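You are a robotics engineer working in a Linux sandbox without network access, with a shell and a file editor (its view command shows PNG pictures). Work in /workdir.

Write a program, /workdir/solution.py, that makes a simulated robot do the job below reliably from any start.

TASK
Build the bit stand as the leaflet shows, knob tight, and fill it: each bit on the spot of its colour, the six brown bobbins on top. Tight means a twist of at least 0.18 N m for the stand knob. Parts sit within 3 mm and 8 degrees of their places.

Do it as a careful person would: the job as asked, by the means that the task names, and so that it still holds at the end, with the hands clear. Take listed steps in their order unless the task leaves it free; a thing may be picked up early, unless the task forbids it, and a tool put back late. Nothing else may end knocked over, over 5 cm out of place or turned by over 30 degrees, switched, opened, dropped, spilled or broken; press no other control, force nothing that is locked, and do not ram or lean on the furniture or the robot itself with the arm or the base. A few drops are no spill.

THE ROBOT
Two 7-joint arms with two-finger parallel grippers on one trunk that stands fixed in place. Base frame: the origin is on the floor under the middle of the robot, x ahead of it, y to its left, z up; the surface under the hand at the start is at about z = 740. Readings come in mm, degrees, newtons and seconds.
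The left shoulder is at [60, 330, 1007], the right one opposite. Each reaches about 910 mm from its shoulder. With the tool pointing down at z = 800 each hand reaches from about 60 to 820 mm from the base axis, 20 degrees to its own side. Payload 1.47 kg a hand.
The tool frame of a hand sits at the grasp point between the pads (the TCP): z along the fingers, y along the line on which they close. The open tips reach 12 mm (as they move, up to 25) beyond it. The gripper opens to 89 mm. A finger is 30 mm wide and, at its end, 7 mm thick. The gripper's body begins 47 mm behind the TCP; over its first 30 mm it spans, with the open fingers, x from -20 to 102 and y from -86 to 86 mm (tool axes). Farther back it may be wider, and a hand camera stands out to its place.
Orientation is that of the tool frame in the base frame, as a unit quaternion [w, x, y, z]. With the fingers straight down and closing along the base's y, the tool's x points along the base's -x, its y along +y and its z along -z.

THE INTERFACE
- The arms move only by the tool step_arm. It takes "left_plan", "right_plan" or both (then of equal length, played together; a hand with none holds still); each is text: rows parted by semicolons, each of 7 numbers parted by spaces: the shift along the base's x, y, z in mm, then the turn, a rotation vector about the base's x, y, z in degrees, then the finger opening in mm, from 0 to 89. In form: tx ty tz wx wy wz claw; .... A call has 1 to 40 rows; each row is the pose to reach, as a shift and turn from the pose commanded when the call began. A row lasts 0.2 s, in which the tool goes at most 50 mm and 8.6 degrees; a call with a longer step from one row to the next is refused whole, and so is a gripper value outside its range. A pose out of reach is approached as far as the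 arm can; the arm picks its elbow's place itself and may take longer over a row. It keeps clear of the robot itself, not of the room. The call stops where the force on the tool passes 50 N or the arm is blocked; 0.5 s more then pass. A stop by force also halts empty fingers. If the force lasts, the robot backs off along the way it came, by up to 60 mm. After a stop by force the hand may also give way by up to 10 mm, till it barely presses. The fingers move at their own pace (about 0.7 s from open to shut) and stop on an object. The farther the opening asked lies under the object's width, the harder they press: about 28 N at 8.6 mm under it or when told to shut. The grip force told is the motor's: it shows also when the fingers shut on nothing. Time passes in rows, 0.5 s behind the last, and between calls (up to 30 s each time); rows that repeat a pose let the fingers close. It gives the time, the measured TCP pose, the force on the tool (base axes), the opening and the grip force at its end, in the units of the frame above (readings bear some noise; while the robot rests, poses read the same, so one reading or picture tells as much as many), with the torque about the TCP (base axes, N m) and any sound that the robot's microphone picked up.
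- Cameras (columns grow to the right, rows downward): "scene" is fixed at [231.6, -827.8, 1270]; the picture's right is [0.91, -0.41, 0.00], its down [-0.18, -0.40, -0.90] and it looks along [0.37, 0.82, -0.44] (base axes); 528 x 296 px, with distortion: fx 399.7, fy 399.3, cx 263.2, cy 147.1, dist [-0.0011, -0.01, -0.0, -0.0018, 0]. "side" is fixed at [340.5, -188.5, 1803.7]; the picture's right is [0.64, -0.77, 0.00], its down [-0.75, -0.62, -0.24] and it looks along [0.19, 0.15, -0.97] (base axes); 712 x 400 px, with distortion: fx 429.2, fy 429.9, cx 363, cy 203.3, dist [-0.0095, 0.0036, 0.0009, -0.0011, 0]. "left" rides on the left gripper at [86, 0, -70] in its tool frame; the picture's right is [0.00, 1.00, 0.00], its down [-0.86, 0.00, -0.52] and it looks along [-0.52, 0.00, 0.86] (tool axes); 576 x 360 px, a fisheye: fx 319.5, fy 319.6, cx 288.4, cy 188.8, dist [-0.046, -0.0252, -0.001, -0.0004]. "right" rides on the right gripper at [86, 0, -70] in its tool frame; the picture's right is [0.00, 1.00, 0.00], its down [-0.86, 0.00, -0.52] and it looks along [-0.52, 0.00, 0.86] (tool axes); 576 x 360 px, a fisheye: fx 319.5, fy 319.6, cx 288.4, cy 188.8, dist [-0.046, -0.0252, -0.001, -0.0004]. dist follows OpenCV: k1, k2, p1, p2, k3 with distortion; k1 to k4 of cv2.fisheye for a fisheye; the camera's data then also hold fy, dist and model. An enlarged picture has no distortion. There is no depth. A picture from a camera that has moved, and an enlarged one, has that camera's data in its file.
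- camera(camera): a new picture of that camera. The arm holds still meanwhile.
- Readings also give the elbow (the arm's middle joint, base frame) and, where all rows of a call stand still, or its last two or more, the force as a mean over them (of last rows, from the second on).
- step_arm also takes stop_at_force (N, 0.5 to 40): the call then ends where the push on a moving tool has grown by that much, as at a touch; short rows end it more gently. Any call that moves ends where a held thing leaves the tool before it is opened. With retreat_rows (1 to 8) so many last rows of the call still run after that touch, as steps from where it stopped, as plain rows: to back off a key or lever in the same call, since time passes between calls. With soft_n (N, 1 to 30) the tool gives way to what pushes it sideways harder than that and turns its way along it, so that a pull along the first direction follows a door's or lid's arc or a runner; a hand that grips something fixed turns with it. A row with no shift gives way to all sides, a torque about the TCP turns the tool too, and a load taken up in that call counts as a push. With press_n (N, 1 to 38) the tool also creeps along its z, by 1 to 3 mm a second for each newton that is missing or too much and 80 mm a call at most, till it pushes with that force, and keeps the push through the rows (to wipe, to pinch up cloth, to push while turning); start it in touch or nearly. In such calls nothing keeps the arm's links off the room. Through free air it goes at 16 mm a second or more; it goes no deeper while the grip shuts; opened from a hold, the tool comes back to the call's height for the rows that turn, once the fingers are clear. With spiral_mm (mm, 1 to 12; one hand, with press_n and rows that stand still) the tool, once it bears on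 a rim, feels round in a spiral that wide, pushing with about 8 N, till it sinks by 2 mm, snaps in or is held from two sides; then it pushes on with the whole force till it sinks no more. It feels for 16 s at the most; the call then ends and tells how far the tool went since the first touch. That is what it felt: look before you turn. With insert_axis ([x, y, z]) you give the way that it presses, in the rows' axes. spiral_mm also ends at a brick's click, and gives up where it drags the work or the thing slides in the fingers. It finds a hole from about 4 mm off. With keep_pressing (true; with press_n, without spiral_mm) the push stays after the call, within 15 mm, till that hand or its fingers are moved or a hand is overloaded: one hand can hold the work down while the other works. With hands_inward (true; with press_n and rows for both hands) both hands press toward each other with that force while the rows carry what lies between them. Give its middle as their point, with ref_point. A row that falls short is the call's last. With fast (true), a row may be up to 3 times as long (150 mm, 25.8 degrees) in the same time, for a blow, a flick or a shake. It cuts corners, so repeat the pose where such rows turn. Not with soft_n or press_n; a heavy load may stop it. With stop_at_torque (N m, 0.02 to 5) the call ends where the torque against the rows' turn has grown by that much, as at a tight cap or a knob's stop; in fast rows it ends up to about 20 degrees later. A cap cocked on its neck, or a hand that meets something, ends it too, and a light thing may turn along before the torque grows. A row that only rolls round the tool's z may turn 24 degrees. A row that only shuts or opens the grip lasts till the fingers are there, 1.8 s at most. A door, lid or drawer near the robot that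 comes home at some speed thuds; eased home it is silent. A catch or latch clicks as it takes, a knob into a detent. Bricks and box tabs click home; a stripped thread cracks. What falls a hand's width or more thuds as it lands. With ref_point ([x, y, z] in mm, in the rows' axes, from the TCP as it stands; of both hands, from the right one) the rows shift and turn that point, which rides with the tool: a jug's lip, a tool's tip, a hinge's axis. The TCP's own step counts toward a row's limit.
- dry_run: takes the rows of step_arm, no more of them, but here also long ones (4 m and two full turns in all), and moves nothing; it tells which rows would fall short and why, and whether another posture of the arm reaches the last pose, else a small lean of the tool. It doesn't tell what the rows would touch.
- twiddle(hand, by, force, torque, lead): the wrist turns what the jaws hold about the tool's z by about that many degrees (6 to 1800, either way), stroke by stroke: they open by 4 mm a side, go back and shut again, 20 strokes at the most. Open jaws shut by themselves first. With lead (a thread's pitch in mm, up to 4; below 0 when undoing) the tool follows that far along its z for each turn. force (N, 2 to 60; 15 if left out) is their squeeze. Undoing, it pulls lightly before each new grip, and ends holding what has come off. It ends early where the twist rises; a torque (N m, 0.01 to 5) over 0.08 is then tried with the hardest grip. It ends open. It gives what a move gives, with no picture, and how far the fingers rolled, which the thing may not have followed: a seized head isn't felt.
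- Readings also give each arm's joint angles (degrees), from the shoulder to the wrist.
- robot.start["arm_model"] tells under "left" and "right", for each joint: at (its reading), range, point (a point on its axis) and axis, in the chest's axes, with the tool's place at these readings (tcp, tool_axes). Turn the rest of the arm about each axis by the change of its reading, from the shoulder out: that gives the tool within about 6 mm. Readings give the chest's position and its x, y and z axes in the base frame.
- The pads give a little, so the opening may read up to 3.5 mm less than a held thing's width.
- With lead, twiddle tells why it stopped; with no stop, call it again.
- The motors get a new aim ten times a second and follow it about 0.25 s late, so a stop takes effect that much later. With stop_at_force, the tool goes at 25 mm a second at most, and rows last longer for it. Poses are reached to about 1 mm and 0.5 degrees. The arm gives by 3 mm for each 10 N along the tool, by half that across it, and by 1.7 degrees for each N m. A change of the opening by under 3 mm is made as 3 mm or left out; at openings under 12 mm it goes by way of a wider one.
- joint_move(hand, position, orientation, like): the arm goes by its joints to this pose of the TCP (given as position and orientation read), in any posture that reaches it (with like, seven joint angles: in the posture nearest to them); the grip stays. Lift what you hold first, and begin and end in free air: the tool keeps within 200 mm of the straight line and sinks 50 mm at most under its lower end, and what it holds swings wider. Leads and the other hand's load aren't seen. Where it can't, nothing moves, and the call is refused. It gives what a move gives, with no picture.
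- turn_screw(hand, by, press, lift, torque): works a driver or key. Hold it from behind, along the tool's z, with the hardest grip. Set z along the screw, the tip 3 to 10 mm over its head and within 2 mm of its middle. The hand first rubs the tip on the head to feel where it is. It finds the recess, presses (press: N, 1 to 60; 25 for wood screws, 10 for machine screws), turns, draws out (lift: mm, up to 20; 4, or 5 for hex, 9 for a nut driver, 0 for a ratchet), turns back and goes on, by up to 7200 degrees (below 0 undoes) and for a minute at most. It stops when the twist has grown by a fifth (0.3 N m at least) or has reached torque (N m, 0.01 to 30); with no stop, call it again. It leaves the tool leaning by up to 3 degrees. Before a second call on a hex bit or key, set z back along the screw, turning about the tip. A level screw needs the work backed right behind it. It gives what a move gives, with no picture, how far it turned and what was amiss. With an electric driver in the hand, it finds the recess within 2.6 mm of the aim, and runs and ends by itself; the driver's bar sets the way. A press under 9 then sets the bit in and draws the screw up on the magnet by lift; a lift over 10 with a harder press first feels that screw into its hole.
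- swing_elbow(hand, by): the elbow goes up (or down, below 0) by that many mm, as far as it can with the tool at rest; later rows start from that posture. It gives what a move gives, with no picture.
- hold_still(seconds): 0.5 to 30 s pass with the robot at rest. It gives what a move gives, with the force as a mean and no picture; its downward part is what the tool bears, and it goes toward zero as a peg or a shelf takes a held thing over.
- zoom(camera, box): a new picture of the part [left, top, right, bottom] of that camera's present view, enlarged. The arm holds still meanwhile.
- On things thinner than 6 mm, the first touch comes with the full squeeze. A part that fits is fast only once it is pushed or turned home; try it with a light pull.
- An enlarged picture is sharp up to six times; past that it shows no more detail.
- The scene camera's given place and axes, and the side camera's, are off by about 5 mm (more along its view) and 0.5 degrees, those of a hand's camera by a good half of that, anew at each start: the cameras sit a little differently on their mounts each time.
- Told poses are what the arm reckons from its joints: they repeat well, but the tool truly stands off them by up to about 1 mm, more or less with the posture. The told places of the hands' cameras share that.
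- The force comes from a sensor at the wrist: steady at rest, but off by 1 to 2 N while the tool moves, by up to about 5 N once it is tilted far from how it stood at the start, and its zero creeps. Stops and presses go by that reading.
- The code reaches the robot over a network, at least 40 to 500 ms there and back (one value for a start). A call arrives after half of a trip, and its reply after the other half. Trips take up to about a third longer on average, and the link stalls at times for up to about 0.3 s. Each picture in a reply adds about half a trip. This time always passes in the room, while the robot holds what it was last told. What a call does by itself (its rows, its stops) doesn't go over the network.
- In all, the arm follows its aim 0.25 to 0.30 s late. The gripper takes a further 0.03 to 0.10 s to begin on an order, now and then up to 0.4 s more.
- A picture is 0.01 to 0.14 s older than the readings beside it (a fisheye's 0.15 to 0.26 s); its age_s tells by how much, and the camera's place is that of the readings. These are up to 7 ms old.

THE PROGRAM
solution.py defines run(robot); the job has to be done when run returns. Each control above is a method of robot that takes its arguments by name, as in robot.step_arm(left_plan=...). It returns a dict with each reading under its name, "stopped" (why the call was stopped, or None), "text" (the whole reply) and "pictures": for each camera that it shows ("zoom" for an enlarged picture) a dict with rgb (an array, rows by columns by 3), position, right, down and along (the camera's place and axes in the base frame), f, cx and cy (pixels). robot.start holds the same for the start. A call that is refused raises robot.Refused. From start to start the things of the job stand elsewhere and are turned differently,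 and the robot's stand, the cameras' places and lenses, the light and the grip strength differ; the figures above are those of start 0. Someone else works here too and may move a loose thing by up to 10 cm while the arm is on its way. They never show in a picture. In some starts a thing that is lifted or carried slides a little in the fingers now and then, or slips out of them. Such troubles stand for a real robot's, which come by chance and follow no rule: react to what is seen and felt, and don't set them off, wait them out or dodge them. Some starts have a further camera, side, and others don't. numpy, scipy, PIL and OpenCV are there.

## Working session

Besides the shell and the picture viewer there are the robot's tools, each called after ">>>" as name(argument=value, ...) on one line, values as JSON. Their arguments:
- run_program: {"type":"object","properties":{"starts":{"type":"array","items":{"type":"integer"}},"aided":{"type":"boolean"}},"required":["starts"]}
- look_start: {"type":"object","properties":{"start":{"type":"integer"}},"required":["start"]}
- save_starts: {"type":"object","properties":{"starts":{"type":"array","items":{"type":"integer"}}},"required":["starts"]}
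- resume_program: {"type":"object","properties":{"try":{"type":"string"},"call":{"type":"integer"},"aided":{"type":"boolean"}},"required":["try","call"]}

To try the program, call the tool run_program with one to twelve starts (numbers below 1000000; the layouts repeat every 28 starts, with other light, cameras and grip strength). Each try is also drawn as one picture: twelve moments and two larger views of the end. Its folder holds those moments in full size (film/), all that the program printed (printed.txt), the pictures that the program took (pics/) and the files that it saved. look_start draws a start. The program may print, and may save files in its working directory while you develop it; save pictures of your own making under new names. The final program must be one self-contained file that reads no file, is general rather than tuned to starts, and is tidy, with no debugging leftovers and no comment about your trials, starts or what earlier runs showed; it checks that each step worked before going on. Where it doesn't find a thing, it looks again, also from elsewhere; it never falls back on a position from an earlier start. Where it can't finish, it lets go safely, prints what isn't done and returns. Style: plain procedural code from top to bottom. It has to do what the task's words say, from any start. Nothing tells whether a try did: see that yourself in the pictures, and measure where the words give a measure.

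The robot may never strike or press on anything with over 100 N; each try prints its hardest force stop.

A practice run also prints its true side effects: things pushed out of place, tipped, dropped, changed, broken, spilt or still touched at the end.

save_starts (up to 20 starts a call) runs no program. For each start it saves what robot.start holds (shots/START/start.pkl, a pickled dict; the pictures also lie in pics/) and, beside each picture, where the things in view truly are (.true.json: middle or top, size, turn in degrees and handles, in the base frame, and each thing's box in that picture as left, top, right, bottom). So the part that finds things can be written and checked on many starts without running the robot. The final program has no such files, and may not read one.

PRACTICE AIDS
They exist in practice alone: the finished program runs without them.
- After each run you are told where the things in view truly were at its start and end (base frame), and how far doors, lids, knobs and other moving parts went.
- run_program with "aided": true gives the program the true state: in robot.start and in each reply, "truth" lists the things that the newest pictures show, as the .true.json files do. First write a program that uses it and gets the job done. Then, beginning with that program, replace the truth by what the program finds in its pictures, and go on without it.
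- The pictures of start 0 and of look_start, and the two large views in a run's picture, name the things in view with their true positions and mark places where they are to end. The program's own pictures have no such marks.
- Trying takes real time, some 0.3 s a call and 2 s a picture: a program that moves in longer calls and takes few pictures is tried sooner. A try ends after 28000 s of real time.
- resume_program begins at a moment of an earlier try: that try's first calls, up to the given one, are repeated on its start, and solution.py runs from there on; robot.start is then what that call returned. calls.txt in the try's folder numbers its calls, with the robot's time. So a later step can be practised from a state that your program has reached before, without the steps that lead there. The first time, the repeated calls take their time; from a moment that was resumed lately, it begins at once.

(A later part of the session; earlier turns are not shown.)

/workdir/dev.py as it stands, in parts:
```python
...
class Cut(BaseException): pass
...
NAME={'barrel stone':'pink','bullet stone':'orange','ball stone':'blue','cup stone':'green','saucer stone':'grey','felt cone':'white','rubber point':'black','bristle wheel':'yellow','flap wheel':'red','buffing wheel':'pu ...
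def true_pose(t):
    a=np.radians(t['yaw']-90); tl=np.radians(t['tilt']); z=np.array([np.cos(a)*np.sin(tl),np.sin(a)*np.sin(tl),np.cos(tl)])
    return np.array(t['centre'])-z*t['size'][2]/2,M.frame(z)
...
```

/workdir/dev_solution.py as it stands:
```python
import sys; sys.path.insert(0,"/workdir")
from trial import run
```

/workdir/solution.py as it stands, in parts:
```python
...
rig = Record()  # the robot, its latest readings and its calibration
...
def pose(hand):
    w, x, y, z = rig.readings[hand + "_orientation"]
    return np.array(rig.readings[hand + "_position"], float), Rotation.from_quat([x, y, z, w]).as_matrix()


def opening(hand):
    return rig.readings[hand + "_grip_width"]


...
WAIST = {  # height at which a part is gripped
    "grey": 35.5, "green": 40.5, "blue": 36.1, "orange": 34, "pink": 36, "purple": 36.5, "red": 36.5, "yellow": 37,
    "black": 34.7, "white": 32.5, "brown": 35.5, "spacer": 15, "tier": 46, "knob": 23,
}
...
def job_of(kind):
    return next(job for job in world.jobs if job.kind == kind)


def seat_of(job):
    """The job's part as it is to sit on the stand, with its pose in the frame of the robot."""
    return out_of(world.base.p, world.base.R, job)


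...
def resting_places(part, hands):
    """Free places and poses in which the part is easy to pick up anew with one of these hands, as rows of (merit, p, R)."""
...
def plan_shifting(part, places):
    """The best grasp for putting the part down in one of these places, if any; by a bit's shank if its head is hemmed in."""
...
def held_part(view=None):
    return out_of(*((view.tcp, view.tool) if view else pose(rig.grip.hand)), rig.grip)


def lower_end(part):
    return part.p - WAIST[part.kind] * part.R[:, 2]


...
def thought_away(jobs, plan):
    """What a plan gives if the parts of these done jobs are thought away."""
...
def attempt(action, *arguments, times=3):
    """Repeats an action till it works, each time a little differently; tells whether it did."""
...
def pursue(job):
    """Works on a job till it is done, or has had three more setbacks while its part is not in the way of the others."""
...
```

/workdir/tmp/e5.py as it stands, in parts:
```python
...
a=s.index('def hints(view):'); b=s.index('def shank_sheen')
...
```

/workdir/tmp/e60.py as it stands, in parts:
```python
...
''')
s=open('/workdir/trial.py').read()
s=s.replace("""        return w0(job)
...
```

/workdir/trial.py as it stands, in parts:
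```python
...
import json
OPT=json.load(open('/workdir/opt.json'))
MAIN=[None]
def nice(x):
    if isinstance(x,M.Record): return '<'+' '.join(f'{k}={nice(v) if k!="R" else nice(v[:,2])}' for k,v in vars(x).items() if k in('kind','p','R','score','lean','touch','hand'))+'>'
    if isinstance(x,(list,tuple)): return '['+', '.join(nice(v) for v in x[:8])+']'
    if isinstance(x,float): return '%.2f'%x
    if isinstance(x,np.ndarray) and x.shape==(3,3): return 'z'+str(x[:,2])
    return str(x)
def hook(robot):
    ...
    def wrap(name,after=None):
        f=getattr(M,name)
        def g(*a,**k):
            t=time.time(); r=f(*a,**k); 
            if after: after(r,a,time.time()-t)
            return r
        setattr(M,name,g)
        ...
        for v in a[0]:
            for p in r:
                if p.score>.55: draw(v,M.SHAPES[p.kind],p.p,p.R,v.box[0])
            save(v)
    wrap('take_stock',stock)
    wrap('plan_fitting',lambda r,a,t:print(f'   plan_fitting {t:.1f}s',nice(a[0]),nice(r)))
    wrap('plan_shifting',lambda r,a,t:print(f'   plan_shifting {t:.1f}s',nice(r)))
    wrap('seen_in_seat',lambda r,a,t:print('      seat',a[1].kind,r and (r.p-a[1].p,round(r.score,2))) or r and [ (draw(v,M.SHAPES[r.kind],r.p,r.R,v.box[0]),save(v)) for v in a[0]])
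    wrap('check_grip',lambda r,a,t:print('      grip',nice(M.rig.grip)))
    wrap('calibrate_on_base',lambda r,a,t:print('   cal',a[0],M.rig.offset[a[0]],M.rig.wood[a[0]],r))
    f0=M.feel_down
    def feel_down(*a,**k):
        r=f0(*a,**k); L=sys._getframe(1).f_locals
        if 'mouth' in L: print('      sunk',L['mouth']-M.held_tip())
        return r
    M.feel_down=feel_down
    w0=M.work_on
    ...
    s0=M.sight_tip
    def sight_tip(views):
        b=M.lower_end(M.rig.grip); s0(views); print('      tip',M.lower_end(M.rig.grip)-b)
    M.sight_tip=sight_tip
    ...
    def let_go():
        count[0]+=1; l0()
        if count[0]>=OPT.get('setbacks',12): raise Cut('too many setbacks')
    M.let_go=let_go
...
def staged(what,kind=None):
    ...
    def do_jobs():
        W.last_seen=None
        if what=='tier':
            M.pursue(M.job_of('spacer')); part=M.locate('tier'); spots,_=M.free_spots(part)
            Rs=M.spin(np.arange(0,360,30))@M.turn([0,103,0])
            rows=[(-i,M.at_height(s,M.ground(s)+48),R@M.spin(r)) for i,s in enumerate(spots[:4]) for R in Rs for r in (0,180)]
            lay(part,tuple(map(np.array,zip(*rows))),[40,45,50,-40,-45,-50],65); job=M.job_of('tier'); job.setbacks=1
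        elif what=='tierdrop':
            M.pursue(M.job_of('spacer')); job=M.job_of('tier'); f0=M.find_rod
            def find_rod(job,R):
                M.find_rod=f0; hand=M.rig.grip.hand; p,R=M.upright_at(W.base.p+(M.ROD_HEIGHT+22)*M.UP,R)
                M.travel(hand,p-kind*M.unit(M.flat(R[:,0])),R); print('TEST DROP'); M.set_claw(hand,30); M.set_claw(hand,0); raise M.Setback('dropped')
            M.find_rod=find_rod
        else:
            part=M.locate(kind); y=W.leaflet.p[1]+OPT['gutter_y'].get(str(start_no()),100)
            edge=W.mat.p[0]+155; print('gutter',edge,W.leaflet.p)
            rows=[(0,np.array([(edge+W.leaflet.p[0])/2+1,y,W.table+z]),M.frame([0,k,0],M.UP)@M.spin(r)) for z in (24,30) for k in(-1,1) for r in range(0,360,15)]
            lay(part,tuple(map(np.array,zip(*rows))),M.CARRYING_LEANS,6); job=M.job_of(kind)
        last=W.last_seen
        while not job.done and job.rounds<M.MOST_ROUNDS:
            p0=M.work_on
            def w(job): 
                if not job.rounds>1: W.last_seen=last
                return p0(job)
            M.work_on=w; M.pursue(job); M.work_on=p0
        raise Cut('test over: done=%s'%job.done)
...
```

```bash
cd /workdir && python - <<'E'
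s=open('trial.py').read()
s=s.replace("""    wrap('check_grip',lambda r,a,t:print('      grip',nice(M.rig.grip)))""","""    def versus(part,hand,tag):
        ts=[t for t in M.rig.readings.get('truth',[]) if NAME.get(t.get('name'))==part.kind]
        if not ts: return
        t=min(ts,key=lambda t:np.linalg.norm(np.array(t['centre'])-part.p)); tip,Rt=true_pose(t); p,R=M.pose(hand)
        c=np.array(t['centre']); z=Rt[:,2]
        alts=[np.array([a*z[0],a*z[1],b*z[2]]) for a in(1,-1) for b in(1,-1)]; z=max(alts,key=lambda v:v@part.R[:,2])
        tip=c-z*t['size'][2]/2; waist=tip+M.WAIST[part.kind]*z
        print(f'      TRUE {tag} {part.kind} tip err(tool) {(tip-M.lower_end(part))@R} waist err {(waist-part.p)@R} axis true {z@R} est {part.R[:,2]@R} raw {t["centre"]} {t["yaw"]} {t["tilt"]}')
    wrap('check_grip',lambda r,a,t:(print('      grip',nice(M.rig.grip),'side' if len(a)>1 and a[1] is not None else ''),versus(M.held_part(),M.rig.grip.hand,'grip')))
    wrap('hover_over',lambda r,a,t:versus(r,a[1],'hover'))
    wrap('take_hold',lambda r,a,t:versus(M.held_part(),M.rig.grip.hand,'hold'))""")
s=s.replace("""s0(views); print('      tip',M.lower_end(M.rig.grip)-b)""","""s0(views); print('      tip',M.lower_end(M.rig.grip)-b); versus(M.held_part(),M.rig.grip.hand,'tip')""")
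s=s.replace("""    def sight_tip(views):
        b=M.lower_end(M.rig.grip); s0(views)""","""    def sight_tip(views,*a,**k):
        pickle.dump((M.rig.grip,[v.n for v in views],M.opening(M.rig.grip.hand),dict(M.rig.offset),dict(M.rig.wood)),open(f'state/tip{robot.n}.pk','wb'))
        b=M.lower_end(M.rig.grip); s0(views,*a,**k)""")
s=s.replace("""        if what=='tier':
""","""        if what=='repeat':
            for k in kind:
                job=M.job_of(k)
                if job.done:
                    bit=M.seat_of(job); grasp=M.thought_away([job],lambda:M.plan_shifting(bit,M.resting_places(bit,M.HANDS)))
                    print('=== UNSEAT'); M.attempt(M.lay_aside,bit,grasp,job,times=1); M.let_go() if M.rig.grip else None
                job.rounds=job.setbacks=0; M.pursue(job)
            raise Cut('test over')
        if what=='tier':
""")
open('trial.py','w').write(s)
import json
starts=[26,27,40,43,45,54,55,2,5,8,21,24]
json.dump({"real":1500,"setbacks":8,"tests":{str(k):["repeat",["white","white","white","blue","blue"]] for k in starts}},open('opt.json','w'))
E
grep -n "TRUE\|repeat\|tip{" trial.py | cut -c1-120; cp dev_solution.py solution.py
```

```text
58:        print(f'      TRUE {tag} {part.kind} tip err(tool) {(tip-M.lower_end(part))@R} waist err {(waist-part.p)@R} a
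80:        pickle.dump((M.rig.grip,[v.n for v in views],M.opening(M.rig.grip.hand),dict(M.rig.offset),dict(M.rig.wood)),
120:        if what=='repeat':
```

>>> run_program(starts=[26,27,40,43,45,54,55,2,5,8,21,24], aided=true)

```text
start 26: the program ran to its end; ended at 863 s after 399 calls; force stops 0; side effects: none; picture: runs/030_start26/film.png
truly, at the start (base frame, mm): bit stand base middle [620.0, 10.0, 809.0], turned -90.0 degrees; barrel stone middle [675.0, 132.0, 757.0], turned 50.0 degrees; bullet stone middle [712.0, 122.0, 755.0], turned -66.0 degrees; ball stone middle [696.0, 323.0, 754.0], turned -30.0 degrees; cup stone middle [558.0, 186.0, 757.0], turned -114.0 degrees; saucer stone middle [686.0, 171.0, 760.0], turned -121.0 degrees; felt cone middle [651.0, 297.0, 760.0], turned 45.0 degrees; rubber point middle [587.0, 136.0, 759.0], turned -96.0 degrees; bristle wheel middle [702.0, 259.0, 759.0], turned -122.0 degrees; flap wheel middle [668.0, 361.0, 758.0], turned -135.0 degrees; buffing wheel middle [753.0, -136.0, 760.0], turned -148.0 degrees; turned spacer middle [539.0, -258.0, 764.0], turned 80.0 degrees; upper tier middle [475.0, -160.0, 778.0], turned 26.0 degrees; sanding bobbin middle [722.0, 166.0, 755.0], turned 129.0 degrees; sanding bobbin middle [741.0, -82.0, 755.0], turned 131.0 degrees; sanding bobbin middle [748.0, -228.0, 755.0], turned 67.0 degrees
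truly, at the end (base frame, mm): bit stand base middle [621.0, 11.0, 809.0], turned -89.0 degrees; barrel stone middle [675.0, 132.0, 757.0], turned 50.0 degrees; bullet stone middle [712.0, 123.0, 755.0], turned -66.0 degrees; ball stone middle [601.0, -52.0, 792.0], turned 35.0 degrees; cup stone middle [559.0, 187.0, 756.0], turned -115.0 degrees; saucer stone middle [686.0, 171.0, 760.0], turned -121.0 degrees; felt cone middle [687.0, 11.0, 794.0], turned 56.0 degrees; rubber point middle [587.0, 136.0, 759.0], turned -96.0 degrees; bristle wheel middle [702.0, 259.0, 759.0], turned -122.0 degrees; flap wheel middle [668.0, 361.0, 758.0], turned -135.0 degrees; buffing wheel middle [753.0, -136.0, 760.0], turned -148.0 degrees; turned spacer middle [539.0, -258.0, 764.0], turned 80.0 degrees; upper tier middle [475.0, -160.0, 778.0], turned 26.0 degrees; sanding bobbin middle [722.0, 166.0, 755.0], turned 129.0 degrees; sanding bobbin middle [741.0, -82.0, 755.0], turned 131.0 degrees; sanding bobbin middle [748.0, -228.0, 755.0], turned 67.0 degrees

start 27: the program ran to its end; ended at 734 s after 348 calls; force stops 0; side effects: none; picture: runs/030_start27/film.png
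truly, at the start (base frame, mm): bit stand base middle [620.0, 10.0, 809.0], turned -90.0 degrees; barrel stone middle [548.0, 140.0, 757.0], turned -145.0 degrees; bullet stone middle [752.0, 153.0, 755.0], turned -179.0 degrees; ball stone middle [685.0, 292.0, 754.0], turned -103.0 degrees; cup stone middle [644.0, 222.0, 758.0], turned -84.0 degrees; saucer stone middle [748.0, 231.0, 760.0], turned -131.0 degrees; felt cone middle [746.0, 304.0, 756.0], turned 173.0 degrees; rubber point middle [686.0, 219.0, 755.0], turned -117.0 degrees; bristle wheel middle [691.0, 333.0, 759.0], turned 147.0 degrees; flap wheel middle [634.0, 391.0, 751.0], turned -174.0 degrees; buffing wheel middle [717.0, 149.0, 760.0], turned -78.0 degrees; turned spacer middle [466.0, -218.0, 764.0], turned 46.0 degrees; upper tier middle [555.0, -160.0, 778.0], turned -90.0 degrees; sanding bobbin middle [744.0, 73.0, 755.0], turned 124.0 degrees; sanding bobbin middle [733.0, 26.0, 755.0], turned -82.0 degrees; sanding bobbin middle [695.0, -354.0, 755.0], turned 75.0 degrees
truly, at the end (base frame, mm): bit stand base middle [620.0, 10.0, 809.0], turned -90.0 degrees; barrel stone middle [548.0, 140.0, 757.0], turned -145.0 degrees; bullet stone middle [752.0, 153.0, 755.0], turned -179.0 degrees; ball stone middle [600.0, -52.0, 792.0], turned 62.0 degrees; cup stone middle [644.0, 222.0, 758.0], turned -84.0 degrees; saucer stone middle [748.0, 231.0, 760.0], turned -131.0 degrees; felt cone middle [686.0, 10.0, 794.0], turned 146.0 degrees; rubber point middle [686.0, 219.0, 755.0], turned -117.0 degrees; bristle wheel middle [691.0, 333.0, 759.0], turned 147.0 degrees; flap wheel middle [634.0, 391.0, 751.0], turned -174.0 degrees; buffing wheel middle [717.0, 149.0, 760.0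], turned -78.0 degrees; turned spacer middle [466.0, -218.0, 764.0], turned 46.0 degrees; upper tier middle [555.0, -160.0, 778.0], turned -90.0 degrees; sanding bobbin middle [744.0, 73.0, 755.0], turned 124.0 degrees; sanding bobbin middle [733.0, 26.0, 755.0], turned -82.0 degrees; sanding bobbin middle [695.0, -354.0, 755.0], turned 75.0 degrees

start 40: the program ran to its end; ended at 823 s after 415 calls; force stops 0; side effects: none; picture: runs/030_start40/film.png
truly, at the start (base frame, mm): bit stand base middle [620.0, -40.0, 809.0], turned -90.0 degrees; barrel stone middle [603.0, 77.0, 757.0], turned 11.0 degrees; bullet stone middle [717.0, 155.0, 755.0], turned 146.0 degrees; ball stone middle [713.0, 331.0, 754.0], turned 61.0 degrees; cup stone middle [713.0, 121.0, 754.0], turned -6.0 degrees; saucer stone middle [752.0, 90.0, 760.0], turned -44.0 degrees; felt cone middle [700.0, 288.0, 756.0], turned 122.0 degrees; rubber point middle [694.0, 91.0, 755.0], turned 43.0 degrees; bristle wheel middle [616.0, 343.0, 759.0], turned -70.0 degrees; flap wheel middle [592.0, 224.0, 774.0], turned -90.0 degrees; buffing wheel middle [550.0, 108.0, 756.0], turned 140.0 degrees; turned spacer middle [480.0, -294.0, 764.0], turned 81.0 degrees; upper tier middle [534.0, -216.0, 778.0], turned 176.0 degrees; sanding bobbin middle [762.0, -167.0, 755.0], turned -102.0 degrees; sanding bobbin middle [759.0, 36.0, 755.0], turned -63.0 degrees; sanding bobbin middle [697.0, -426.0, 761.0], turned -55.0 degrees
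truly, at the end (base frame, mm): bit stand base middle [620.0, -40.0, 809.0], turned -90.0 degrees; barrel stone middle [603.0, 77.0, 757.0], turned 11.0 degrees; bullet stone middle [717.0, 155.0, 755.0], turned 146.0 degrees; ball stone middle [600.0, -103.0, 792.0], turned 29.0 degrees; cup stone middle [713.0, 121.0, 754.0], turned -6.0 degrees; saucer stone middle [752.0, 90.0, 760.0], turned -44.0 degrees; felt cone middle [685.0, -40.0, 794.0], turned 177.0 degrees; rubber point middle [694.0, 91.0, 755.0], turned 43.0 degrees; bristle wheel middle [616.0, 343.0, 759.0], turned -70.0 degrees; flap wheel middle [592.0, 224.0, 774.0], turned -90.0 degrees; buffing wheel middle [550.0, 108.0, 756.0], turned 140.0 degrees; turned spacer middle [480.0, -294.0, 764.0], turned 81.0 degrees; upper tier middle [534.0, -216.0, 778.0], turned 176.0 degrees; sanding bobbin middle [762.0, -167.0, 755.0], turned -102.0 degrees; sanding bobbin middle [759.0, 36.0, 755.0], turned -63.0 degrees; sanding bobbin middle [697.0, -426.0, 761.0], turned -55.0 degrees

start 43: the program ran to its end; ended at 788 s after 387 calls; force stops 0; side effects: none; picture: runs/030_start43/film.png
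truly, at the start (base frame, mm): bit stand base middle [599.0, -41.0, 809.0], turned -163.0 degrees; barrel stone middle [537.0, 175.0, 757.0], turned -6.0 degrees; bullet stone middle [748.0, -3.0, 755.0], turned -50.0 degrees; ball stone middle [685.0, 302.0, 754.0], turned 122.0 degrees; cup stone middle [731.0, 97.0, 754.0], turned -54.0 degrees; saucer stone middle [676.0, 159.0, 760.0], turned 165.0 degrees; felt cone middle [601.0, 298.0, 756.0], turned 60.0 degrees; rubber point middle [557.0, 109.0, 755.0], turned 153.0 degrees; bristle wheel middle [565.0, 261.0, 759.0], turned -125.0 degrees; flap wheel middle [709.0, 259.0, 758.0], turned 130.0 degrees; buffing wheel middle [734.0, 141.0, 760.0], turned -19.0 degrees; turned spacer middle [470.0, -314.0, 764.0], turned -90.0 degrees; upper tier middle [555.0, -210.0, 778.0], turned -90.0 degrees; sanding bobbin middle [756.0, -200.0, 755.0], turned -2.0 degrees; sanding bobbin middle [654.0, -207.0, 759.0], turned 157.0 degrees; sanding bobbin middle [607.0, -278.0, 755.0], turned -4.0 degrees
truly, at the end (base frame, mm): bit stand base middle [599.0, -41.0, 809.0], turned -164.0 degrees; barrel stone middle [537.0, 175.0, 757.0], turned -6.0 degrees; bullet stone middle [748.0, -3.0, 755.0], turned -50.0 degrees; ball stone middle [533.0, -39.0, 792.0], turned 29.0 degrees; cup stone middle [731.0, 97.0, 754.0], turned -54.0 degrees; saucer stone middle [676.0, 159.0, 760.0], turned 165.0 degrees; felt cone middle [617.0, -104.0, 794.0], turned -81.0 degrees; rubber point middle [557.0, 109.0, 755.0], turned 153.0 degrees; bristle wheel middle [565.0, 261.0, 759.0], turned -125.0 degrees; flap wheel middle [709.0, 259.0, 758.0], turned 130.0 degrees; buffing wheel middle [734.0, 141.0, 760.0], turned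 -19.0 degrees; turned spacer middle [470.0, -314.0, 764.0], turned -90.0 degrees; upper tier middle [555.0, -210.0, 778.0], turned -90.0 degrees; sanding bobbin middle [756.0, -200.0, 755.0], turned -2.0 degrees; sanding bobbin middle [654.0, -207.0, 759.0], turned 157.0 degrees; sanding bobbin middle [607.0, -278.0, 755.0], turned -4.0 degrees

start 45: the program ran to its end; ended at 909 s after 383 calls; force stops 0; side effects: none; picture: runs/030_start45/film.png
truly, at the start (base frame, mm): bit stand base middle [620.0, -40.0, 809.0], turned -90.0 degrees; barrel stone middle [747.0, -14.0, 757.0], turned 29.0 degrees; bullet stone middle [556.0, 104.0, 755.0], turned -58.0 degrees; ball stone middle [580.0, 229.0, 757.0], turned 155.0 degrees; cup stone middle [638.0, 142.0, 758.0], turned -162.0 degrees; saucer stone middle [756.0, 160.0, 760.0], turned -162.0 degrees; felt cone middle [683.0, 185.0, 756.0], turned 60.0 degrees; rubber point middle [747.0, 73.0, 755.0], turned -33.0 degrees; bristle wheel middle [662.0, 296.0, 763.0], turned -15.0 degrees; flap wheel middle [746.0, 248.0, 758.0], turned -40.0 degrees; buffing wheel middle [689.0, 82.0, 760.0], turned 110.0 degrees; turned spacer middle [478.0, -232.0, 764.0], turned 40.0 degrees; upper tier middle [451.0, -59.0, 776.0], turned 21.0 degrees; sanding bobbin middle [730.0, 106.0, 755.0], turned 168.0 degrees; sanding bobbin middle [635.0, -151.0, 755.0], turned -39.0 degrees; sanding bobbin middle [683.0, -445.0, 746.0], turned -89.0 degrees
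truly, at the end (base frame, mm): bit stand base middle [620.0, -39.0, 809.0], turned -90.0 degrees; barrel stone middle [747.0, -14.0, 757.0], turned 29.0 degrees; bullet stone middle [556.0, 104.0, 755.0], turned -58.0 degrees; ball stone middle [600.0, -103.0, 792.0], turned 32.0 degrees; cup stone middle [638.0, 142.0, 758.0], turned -162.0 degrees; saucer stone middle [756.0, 160.0, 760.0], turned -162.0 degrees; felt cone middle [686.0, -40.0, 794.0], turned -122.0 degrees; rubber point middle [747.0, 73.0, 755.0], turned -33.0 degrees; bristle wheel middle [662.0, 296.0, 763.0], turned -15.0 degrees; flap wheel middle [746.0, 248.0, 758.0], turned -40.0 degrees; buffing wheel middle [689.0, 82.0, 760.0], turned 110.0 degrees; turned spacer middle [478.0, -232.0, 764.0], turned 40.0 degrees; upper tier middle [451.0, -59.0, 776.0], turned 21.0 degrees; sanding bobbin middle [730.0, 106.0, 755.0], turned 168.0 degrees; sanding bobbin middle [635.0, -151.0, 755.0], turned -39.0 degrees; sanding bobbin middle [683.0, -445.0, 746.0], turned -89.0 degrees

start 54: the program ran to its end; ended at 742 s after 366 calls; force stops 0; side effects: none; picture: runs/030_start54/film.png
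truly, at the start (base frame, mm): bit stand base middle [620.0, 10.0, 809.0], turned -90.0 degrees; barrel stone middle [675.0, 133.0, 757.0], turned 50.0 degrees; bullet stone middle [711.0, 123.0, 755.0], turned -66.0 degrees; ball stone middle [696.0, 323.0, 754.0], turned -30.0 degrees; cup stone middle [558.0, 186.0, 757.0], turned -114.0 degrees; saucer stone middle [685.0, 171.0, 760.0], turned -121.0 degrees; felt cone middle [651.0, 297.0, 760.0], turned 45.0 degrees; rubber point middle [587.0, 136.0, 759.0], turned -96.0 degrees; bristle wheel middle [701.0, 259.0, 759.0], turned -122.0 degrees; flap wheel middle [668.0, 362.0, 758.0], turned -135.0 degrees; buffing wheel middle [753.0, -135.0, 760.0], turned -148.0 degrees; turned spacer middle [539.0, -258.0, 764.0], turned 80.0 degrees; upper tier middle [475.0, -160.0, 778.0], turned 26.0 degrees; sanding bobbin middle [722.0, 167.0, 755.0], turned 129.0 degrees; sanding bobbin middle [741.0, -81.0, 755.0], turned 131.0 degrees; sanding bobbin middle [748.0, -227.0, 755.0], turned 67.0 degrees
truly, at the end (base frame, mm): bit stand base middle [620.0, 10.0, 809.0], turned -90.0 degrees; barrel stone middle [675.0, 133.0, 757.0], turned 50.0 degrees; bullet stone middle [711.0, 123.0, 755.0], turned -66.0 degrees; ball stone middle [599.0, -52.0, 792.0], turned -43.0 degrees; cup stone middle [559.0, 187.0, 756.0], turned -116.0 degrees; saucer stone middle [685.0, 171.0, 760.0], turned -121.0 degrees; felt cone middle [686.0, 10.0, 794.0], turned -86.0 degrees; rubber point middle [587.0, 136.0, 759.0], turned -96.0 degrees; bristle wheel middle [701.0, 259.0, 759.0], turned -122.0 degrees; flap wheel middle [668.0, 362.0, 758.0], turned -135.0 degrees; buffing wheel middle [753.0, -135.0, 760.0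], turned -148.0 degrees; turned spacer middle [539.0, -258.0, 764.0], turned 80.0 degrees; upper tier middle [475.0, -160.0, 778.0], turned 26.0 degrees; sanding bobbin middle [722.0, 167.0, 755.0], turned 129.0 degrees; sanding bobbin middle [741.0, -81.0, 755.0], turned 131.0 degrees; sanding bobbin middle [748.0, -227.0, 755.0], turned 67.0 degrees

start 55: the program ran to its end; ended at 796 s after 374 calls; force stops 0; side effects: none; picture: runs/030_start55/film.png
truly, at the start (base frame, mm): bit stand base middle [620.0, 10.0, 809.0], turned -90.0 degrees; barrel stone middle [548.0, 140.0, 757.0], turned -145.0 degrees; bullet stone middle [752.0, 153.0, 755.0], turned -179.0 degrees; ball stone middle [685.0, 292.0, 754.0], turned -103.0 degrees; cup stone middle [644.0, 222.0, 758.0], turned -84.0 degrees; saucer stone middle [748.0, 231.0, 760.0], turned -131.0 degrees; felt cone middle [746.0, 304.0, 756.0], turned 173.0 degrees; rubber point middle [686.0, 219.0, 755.0], turned -117.0 degrees; bristle wheel middle [691.0, 333.0, 759.0], turned 147.0 degrees; flap wheel middle [634.0, 391.0, 751.0], turned -174.0 degrees; buffing wheel middle [717.0, 149.0, 760.0], turned -78.0 degrees; turned spacer middle [466.0, -218.0, 764.0], turned 46.0 degrees; upper tier middle [555.0, -160.0, 778.0], turned -90.0 degrees; sanding bobbin middle [744.0, 73.0, 755.0], turned 124.0 degrees; sanding bobbin middle [733.0, 26.0, 755.0], turned -82.0 degrees; sanding bobbin middle [695.0, -354.0, 755.0], turned 75.0 degrees
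truly, at the end (base frame, mm): bit stand base middle [619.0, 11.0, 809.0], turned -89.0 degrees; barrel stone middle [548.0, 140.0, 757.0], turned -145.0 degrees; bullet stone middle [752.0, 153.0, 755.0], turned -179.0 degrees; ball stone middle [600.0, -52.0, 792.0], turned 67.0 degrees; cup stone middle [644.0, 222.0, 758.0], turned -84.0 degrees; saucer stone middle [748.0, 231.0, 760.0], turned -131.0 degrees; felt cone middle [684.0, 12.0, 794.0], turned 135.0 degrees; rubber point middle [686.0, 219.0, 755.0], turned -117.0 degrees; bristle wheel middle [691.0, 333.0, 759.0], turned 147.0 degrees; flap wheel middle [634.0, 391.0, 751.0], turned -174.0 degrees; buffing wheel middle [717.0, 149.0, 760.0], turned -78.0 degrees; turned spacer middle [466.0, -218.0, 764.0], turned 46.0 degrees; upper tier middle [555.0, -160.0, 778.0], turned -90.0 degrees; sanding bobbin middle [744.0, 73.0, 755.0], turned 124.0 degrees; sanding bobbin middle [733.0, 26.0, 755.0], turned -82.0 degrees; sanding bobbin middle [695.0, -354.0, 755.0], turned 75.0 degrees

start 2: the program ran to its end; ended at 517 s after 263 calls; force stops 0; side effects: none; picture: runs/030_start2/film.png
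truly, at the start (base frame, mm): bit stand base middle [620.0, -40.0, 809.0], turned -90.0 degrees; barrel stone middle [689.0, 116.0, 757.0], turned 14.0 degrees; bullet stone middle [745.0, -25.0, 755.0], turned 89.0 degrees; ball stone middle [616.0, 270.0, 758.0], turned -169.0 degrees; cup stone middle [592.0, 95.0, 774.0], turned -90.0 degrees; saucer stone middle [744.0, 98.0, 760.0], turned -87.0 degrees; felt cone middle [750.0, 202.0, 756.0], turned -152.0 degrees; rubber point middle [557.0, 168.0, 755.0], turned -72.0 degrees; bristle wheel middle [710.0, 217.0, 759.0], turned -66.0 degrees; flap wheel middle [585.0, 305.0, 758.0], turned -174.0 degrees; buffing wheel middle [718.0, 149.0, 760.0], turned -88.0 degrees; turned spacer middle [491.0, -310.0, 764.0], turned -163.0 degrees; upper tier middle [520.0, -220.0, 778.0], turned 107.0 degrees; sanding bobbin middle [684.0, -155.0, 755.0], turned -178.0 degrees; sanding bobbin middle [731.0, -163.0, 755.0], turned 168.0 degrees; sanding bobbin middle [741.0, -323.0, 755.0], turned -6.0 degrees
truly, at the end (base frame, mm): bit stand base middle [620.0, -39.0, 809.0], turned -90.0 degrees; barrel stone middle [689.0, 116.0, 757.0], turned 14.0 degrees; bullet stone middle [745.0, -25.0, 755.0], turned 89.0 degrees; ball stone middle [600.0, -102.0, 792.0], turned 69.0 degrees; cup stone middle [592.0, 95.0, 774.0], turned -90.0 degrees; saucer stone middle [744.0, 98.0, 760.0], turned -87.0 degrees; felt cone middle [685.0, -38.0, 794.0], turned 29.0 degrees; rubber point middle [558.0, 168.0, 755.0], turned -72.0 degrees; bristle wheel middle [710.0, 217.0, 759.0], turned -66.0 degrees; flap wheel middle [585.0, 305.0, 758.0], turned -174.0 degrees; buffing wheel middle [718.0, 149.0, 760.0], turned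 -88.0 degrees; turned spacer middle [491.0, -310.0, 764.0], turned -163.0 degrees; upper tier middle [520.0, -220.0, 778.0], turned 107.0 degrees; sanding bobbin middle [684.0, -155.0, 755.0], turned -178.0 degrees; sanding bobbin middle [731.0, -163.0, 755.0], turned 168.0 degrees; sanding bobbin middle [741.0, -323.0, 755.0], turned -6.0 degrees

start 5: the program ran to its end; ended at 809 s after 422 calls; force stops 0; side effects: none; picture: runs/030_start5/film.png
truly, at the start (base frame, mm): bit stand base middle [620.0, 10.0, 809.0], turned -90.0 degrees; barrel stone middle [753.0, 204.0, 757.0], turned -83.0 degrees; bullet stone middle [698.0, 206.0, 755.0], turned -89.0 degrees; ball stone middle [662.0, 348.0, 754.0], turned 44.0 degrees; cup stone middle [549.0, 175.0, 754.0], turned 173.0 degrees; saucer stone middle [748.0, 50.0, 760.0], turned 165.0 degrees; felt cone middle [613.0, 363.0, 756.0], turned -97.0 degrees; rubber point middle [561.0, 213.0, 755.0], turned 14.0 degrees; bristle wheel middle [697.0, 314.0, 759.0], turned 103.0 degrees; flap wheel middle [740.0, 271.0, 758.0], turned -1.0 degrees; buffing wheel middle [609.0, 128.0, 760.0], turned 20.0 degrees; turned spacer middle [433.0, -258.0, 754.0], turned 86.0 degrees; upper tier middle [555.0, -160.0, 778.0], turned -90.0 degrees; sanding bobbin middle [765.0, -63.0, 755.0], turned 154.0 degrees; sanding bobbin middle [746.0, -213.0, 755.0], turned 68.0 degrees; sanding bobbin middle [646.0, -235.0, 759.0], turned -160.0 degrees
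truly, at the end (base frame, mm): bit stand base middle [620.0, 10.0, 809.0], turned -90.0 degrees; barrel stone middle [753.0, 204.0, 757.0], turned -83.0 degrees; bullet stone middle [698.0, 206.0, 755.0], turned -89.0 degrees; ball stone middle [599.0, -53.0, 792.0], turned 59.0 degrees; cup stone middle [549.0, 175.0, 754.0], turned 173.0 degrees; saucer stone middle [748.0, 50.0, 760.0], turned 165.0 degrees; felt cone middle [686.0, 10.0, 794.0], turned 172.0 degrees; rubber point middle [561.0, 213.0, 755.0], turned 14.0 degrees; bristle wheel middle [697.0, 314.0, 759.0], turned 103.0 degrees; flap wheel middle [740.0, 271.0, 758.0], turned -1.0 degrees; buffing wheel middle [609.0, 128.0, 760.0], turned 20.0 degrees; turned spacer middle [433.0, -258.0, 754.0], turned 86.0 degrees; upper tier middle [555.0, -160.0, 778.0], turned -90.0 degrees; sanding bobbin middle [766.0, -63.0, 755.0], turned 154.0 degrees; sanding bobbin middle [746.0, -213.0, 755.0], turned 68.0 degrees; sanding bobbin middle [646.0, -235.0, 759.0], turned -160.0 degrees

start 8: the program ran to its end; ended at 656 s after 327 calls; force stops 0; side effects: none; picture: runs/030_start8/film.png
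truly, at the start (base frame, mm): bit stand base middle [620.0, -40.0, 809.0], turned -90.0 degrees; barrel stone middle [759.0, 108.0, 757.0], turned 142.0 degrees; bullet stone middle [555.0, 109.0, 755.0], turned 45.0 degrees; ball stone middle [713.0, 207.0, 754.0], turned -132.0 degrees; cup stone middle [741.0, -138.0, 754.0], turned 154.0 degrees; saucer stone middle [688.0, 127.0, 760.0], turned 21.0 degrees; felt cone middle [728.0, 248.0, 756.0], turned -21.0 degrees; rubber point middle [591.0, 167.0, 759.0], turned -29.0 degrees; bristle wheel middle [620.0, 233.0, 763.0], turned -180.0 degrees; flap wheel middle [669.0, 315.0, 758.0], turned 85.0 degrees; buffing wheel middle [698.0, 86.0, 760.0], turned 156.0 degrees; turned spacer middle [506.0, -312.0, 764.0], turned -65.0 degrees; upper tier middle [555.0, -210.0, 778.0], turned -90.0 degrees; sanding bobbin middle [614.0, 72.0, 755.0], turned 47.0 degrees; sanding bobbin middle [737.0, -93.0, 755.0], turned 164.0 degrees; sanding bobbin middle [781.0, -297.0, 761.0], turned 113.0 degrees
truly, at the end (base frame, mm): bit stand base middle [620.0, -40.0, 809.0], turned -90.0 degrees; barrel stone middle [759.0, 108.0, 757.0], turned 142.0 degrees; bullet stone middle [555.0, 109.0, 755.0], turned 45.0 degrees; ball stone middle [599.0, -102.0, 792.0], turned 58.0 degrees; cup stone middle [742.0, -138.0, 754.0], turned 154.0 degrees; saucer stone middle [688.0, 127.0, 760.0], turned 21.0 degrees; felt cone middle [685.0, -39.0, 794.0], turned -29.0 degrees; rubber point middle [591.0, 167.0, 759.0], turned -29.0 degrees; bristle wheel middle [620.0, 233.0, 763.0], turned -180.0 degrees; flap wheel middle [669.0, 315.0, 758.0], turned 85.0 degrees; buffing wheel middle [698.0, 86.0, 760.0], turned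 156.0 degrees; turned spacer middle [506.0, -312.0, 764.0], turned -65.0 degrees; upper tier middle [555.0, -210.0, 778.0], turned -90.0 degrees; sanding bobbin middle [614.0, 72.0, 755.0], turned 47.0 degrees; sanding bobbin middle [737.0, -93.0, 755.0], turned 164.0 degrees; sanding bobbin middle [781.0, -297.0, 761.0], turned 113.0 degrees

start 21: the program ran to its end; ended at 717 s after 370 calls; force stops 0; side effects: none; picture: runs/030_start21/film.png
truly, at the start (base frame, mm): bit stand base middle [670.0, -40.0, 809.0], turned -90.0 degrees; barrel stone middle [794.0, 126.0, 757.0], turned -30.0 degrees; bullet stone middle [609.0, 155.0, 755.0], turned -126.0 degrees; ball stone middle [650.0, 280.0, 756.0], turned 178.0 degrees; cup stone middle [680.0, 154.0, 758.0], turned -112.0 degrees; saucer stone middle [747.0, 152.0, 760.0], turned -123.0 degrees; felt cone middle [736.0, 379.0, 747.0], turned -46.0 degrees; rubber point middle [694.0, 87.0, 759.0], turned 62.0 degrees; bristle wheel middle [640.0, 242.0, 763.0], turned 123.0 degrees; flap wheel middle [744.0, 269.0, 758.0], turned 164.0 degrees; buffing wheel middle [807.0, -60.0, 760.0], turned -70.0 degrees; turned spacer middle [586.0, -319.0, 764.0], turned -10.0 degrees; upper tier middle [605.0, -210.0, 778.0], turned -90.0 degrees; sanding bobbin middle [726.0, -240.0, 759.0], turned 16.0 degrees; sanding bobbin middle [814.0, -228.0, 755.0], turned 132.0 degrees; sanding bobbin middle [778.0, -298.0, 755.0], turned -60.0 degrees
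truly, at the end (base frame, mm): bit stand base middle [670.0, -40.0, 809.0], turned -90.0 degrees; barrel stone middle [794.0, 126.0, 757.0], turned -30.0 degrees; bullet stone middle [609.0, 155.0, 755.0], turned -126.0 degrees; ball stone middle [649.0, -102.0, 792.0], turned 34.0 degrees; cup stone middle [680.0, 154.0, 758.0], turned -112.0 degrees; saucer stone middle [747.0, 152.0, 760.0], turned -123.0 degrees; felt cone middle [736.0, -39.0, 794.0], turned -58.0 degrees; rubber point middle [694.0, 87.0, 759.0], turned 62.0 degrees; bristle wheel middle [645.0, 234.0, 763.0], turned 119.0 degrees; flap wheel middle [744.0, 269.0, 758.0], turned 164.0 degrees; buffing wheel middle [807.0, -60.0, 760.0], turned -70.0 degrees; turned spacer middle [586.0, -319.0, 764.0], turned -10.0 degrees; upper tier middle [605.0, -210.0, 778.0], turned -90.0 degrees; sanding bobbin middle [727.0, -240.0, 759.0], turned 16.0 degrees; sanding bobbin middle [814.0, -228.0, 755.0], turned 132.0 degrees; sanding bobbin middle [778.0, -298.0, 755.0], turned -60.0 degrees

start 24: the program ran to its end; ended at 654 s after 316 calls; force stops 0; side effects: none; picture: runs/030_start24/film.png
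truly, at the start (base frame, mm): bit stand base middle [620.0, -40.0, 809.0], turned -90.0 degrees; barrel stone middle [747.0, 116.0, 757.0], turned 147.0 degrees; bullet stone middle [735.0, -67.0, 755.0], turned 22.0 degrees; ball stone middle [647.0, 307.0, 754.0], turned 70.0 degrees; cup stone middle [654.0, 102.0, 757.0], turned -111.0 degrees; saucer stone middle [739.0, 176.0, 760.0], turned 42.0 degrees; felt cone middle [685.0, 236.0, 756.0], turned -92.0 degrees; rubber point middle [690.0, 165.0, 755.0], turned -173.0 degrees; bristle wheel middle [690.0, 200.0, 759.0], turned -90.0 degrees; flap wheel middle [627.0, 207.0, 762.0], turned 44.0 degrees; buffing wheel middle [563.0, 161.0, 760.0], turned -28.0 degrees; turned spacer middle [451.0, -266.0, 759.0], turned -140.0 degrees; upper tier middle [555.0, -210.0, 778.0], turned -90.0 degrees; sanding bobbin middle [741.0, -188.0, 755.0], turned 140.0 degrees; sanding bobbin middle [753.0, -222.0, 755.0], turned 159.0 degrees; sanding bobbin middle [765.0, -362.0, 755.0], turned -103.0 degrees
truly, at the end (base frame, mm): bit stand base middle [622.0, -43.0, 809.0], turned -85.0 degrees; barrel stone middle [747.0, 116.0, 757.0], turned 147.0 degrees; bullet stone middle [735.0, -67.0, 755.0], turned 22.0 degrees; ball stone middle [607.0, -107.0, 792.0], turned 31.0 degrees; cup stone middle [654.0, 102.0, 757.0], turned -111.0 degrees; saucer stone middle [739.0, 176.0, 760.0], turned 42.0 degrees; felt cone middle [687.0, -37.0, 794.0], turned 158.0 degrees; rubber point middle [690.0, 165.0, 755.0], turned -173.0 degrees; bristle wheel middle [690.0, 200.0, 759.0], turned -90.0 degrees; flap wheel middle [627.0, 207.0, 762.0], turned 44.0 degrees; buffing wheel middle [563.0, 161.0, 760.0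], turned -28.0 degrees; turned spacer middle [451.0, -266.0, 759.0], turned -140.0 degrees; upper tier middle [555.0, -210.0, 778.0], turned -90.0 degrees; sanding bobbin middle [741.0, -188.0, 755.0], turned 140.0 degrees; sanding bobbin middle [753.0, -222.0, 755.0], turned 159.0 degrees; sanding bobbin middle [765.0, -362.0, 755.0], turned -103.0 degrees
```

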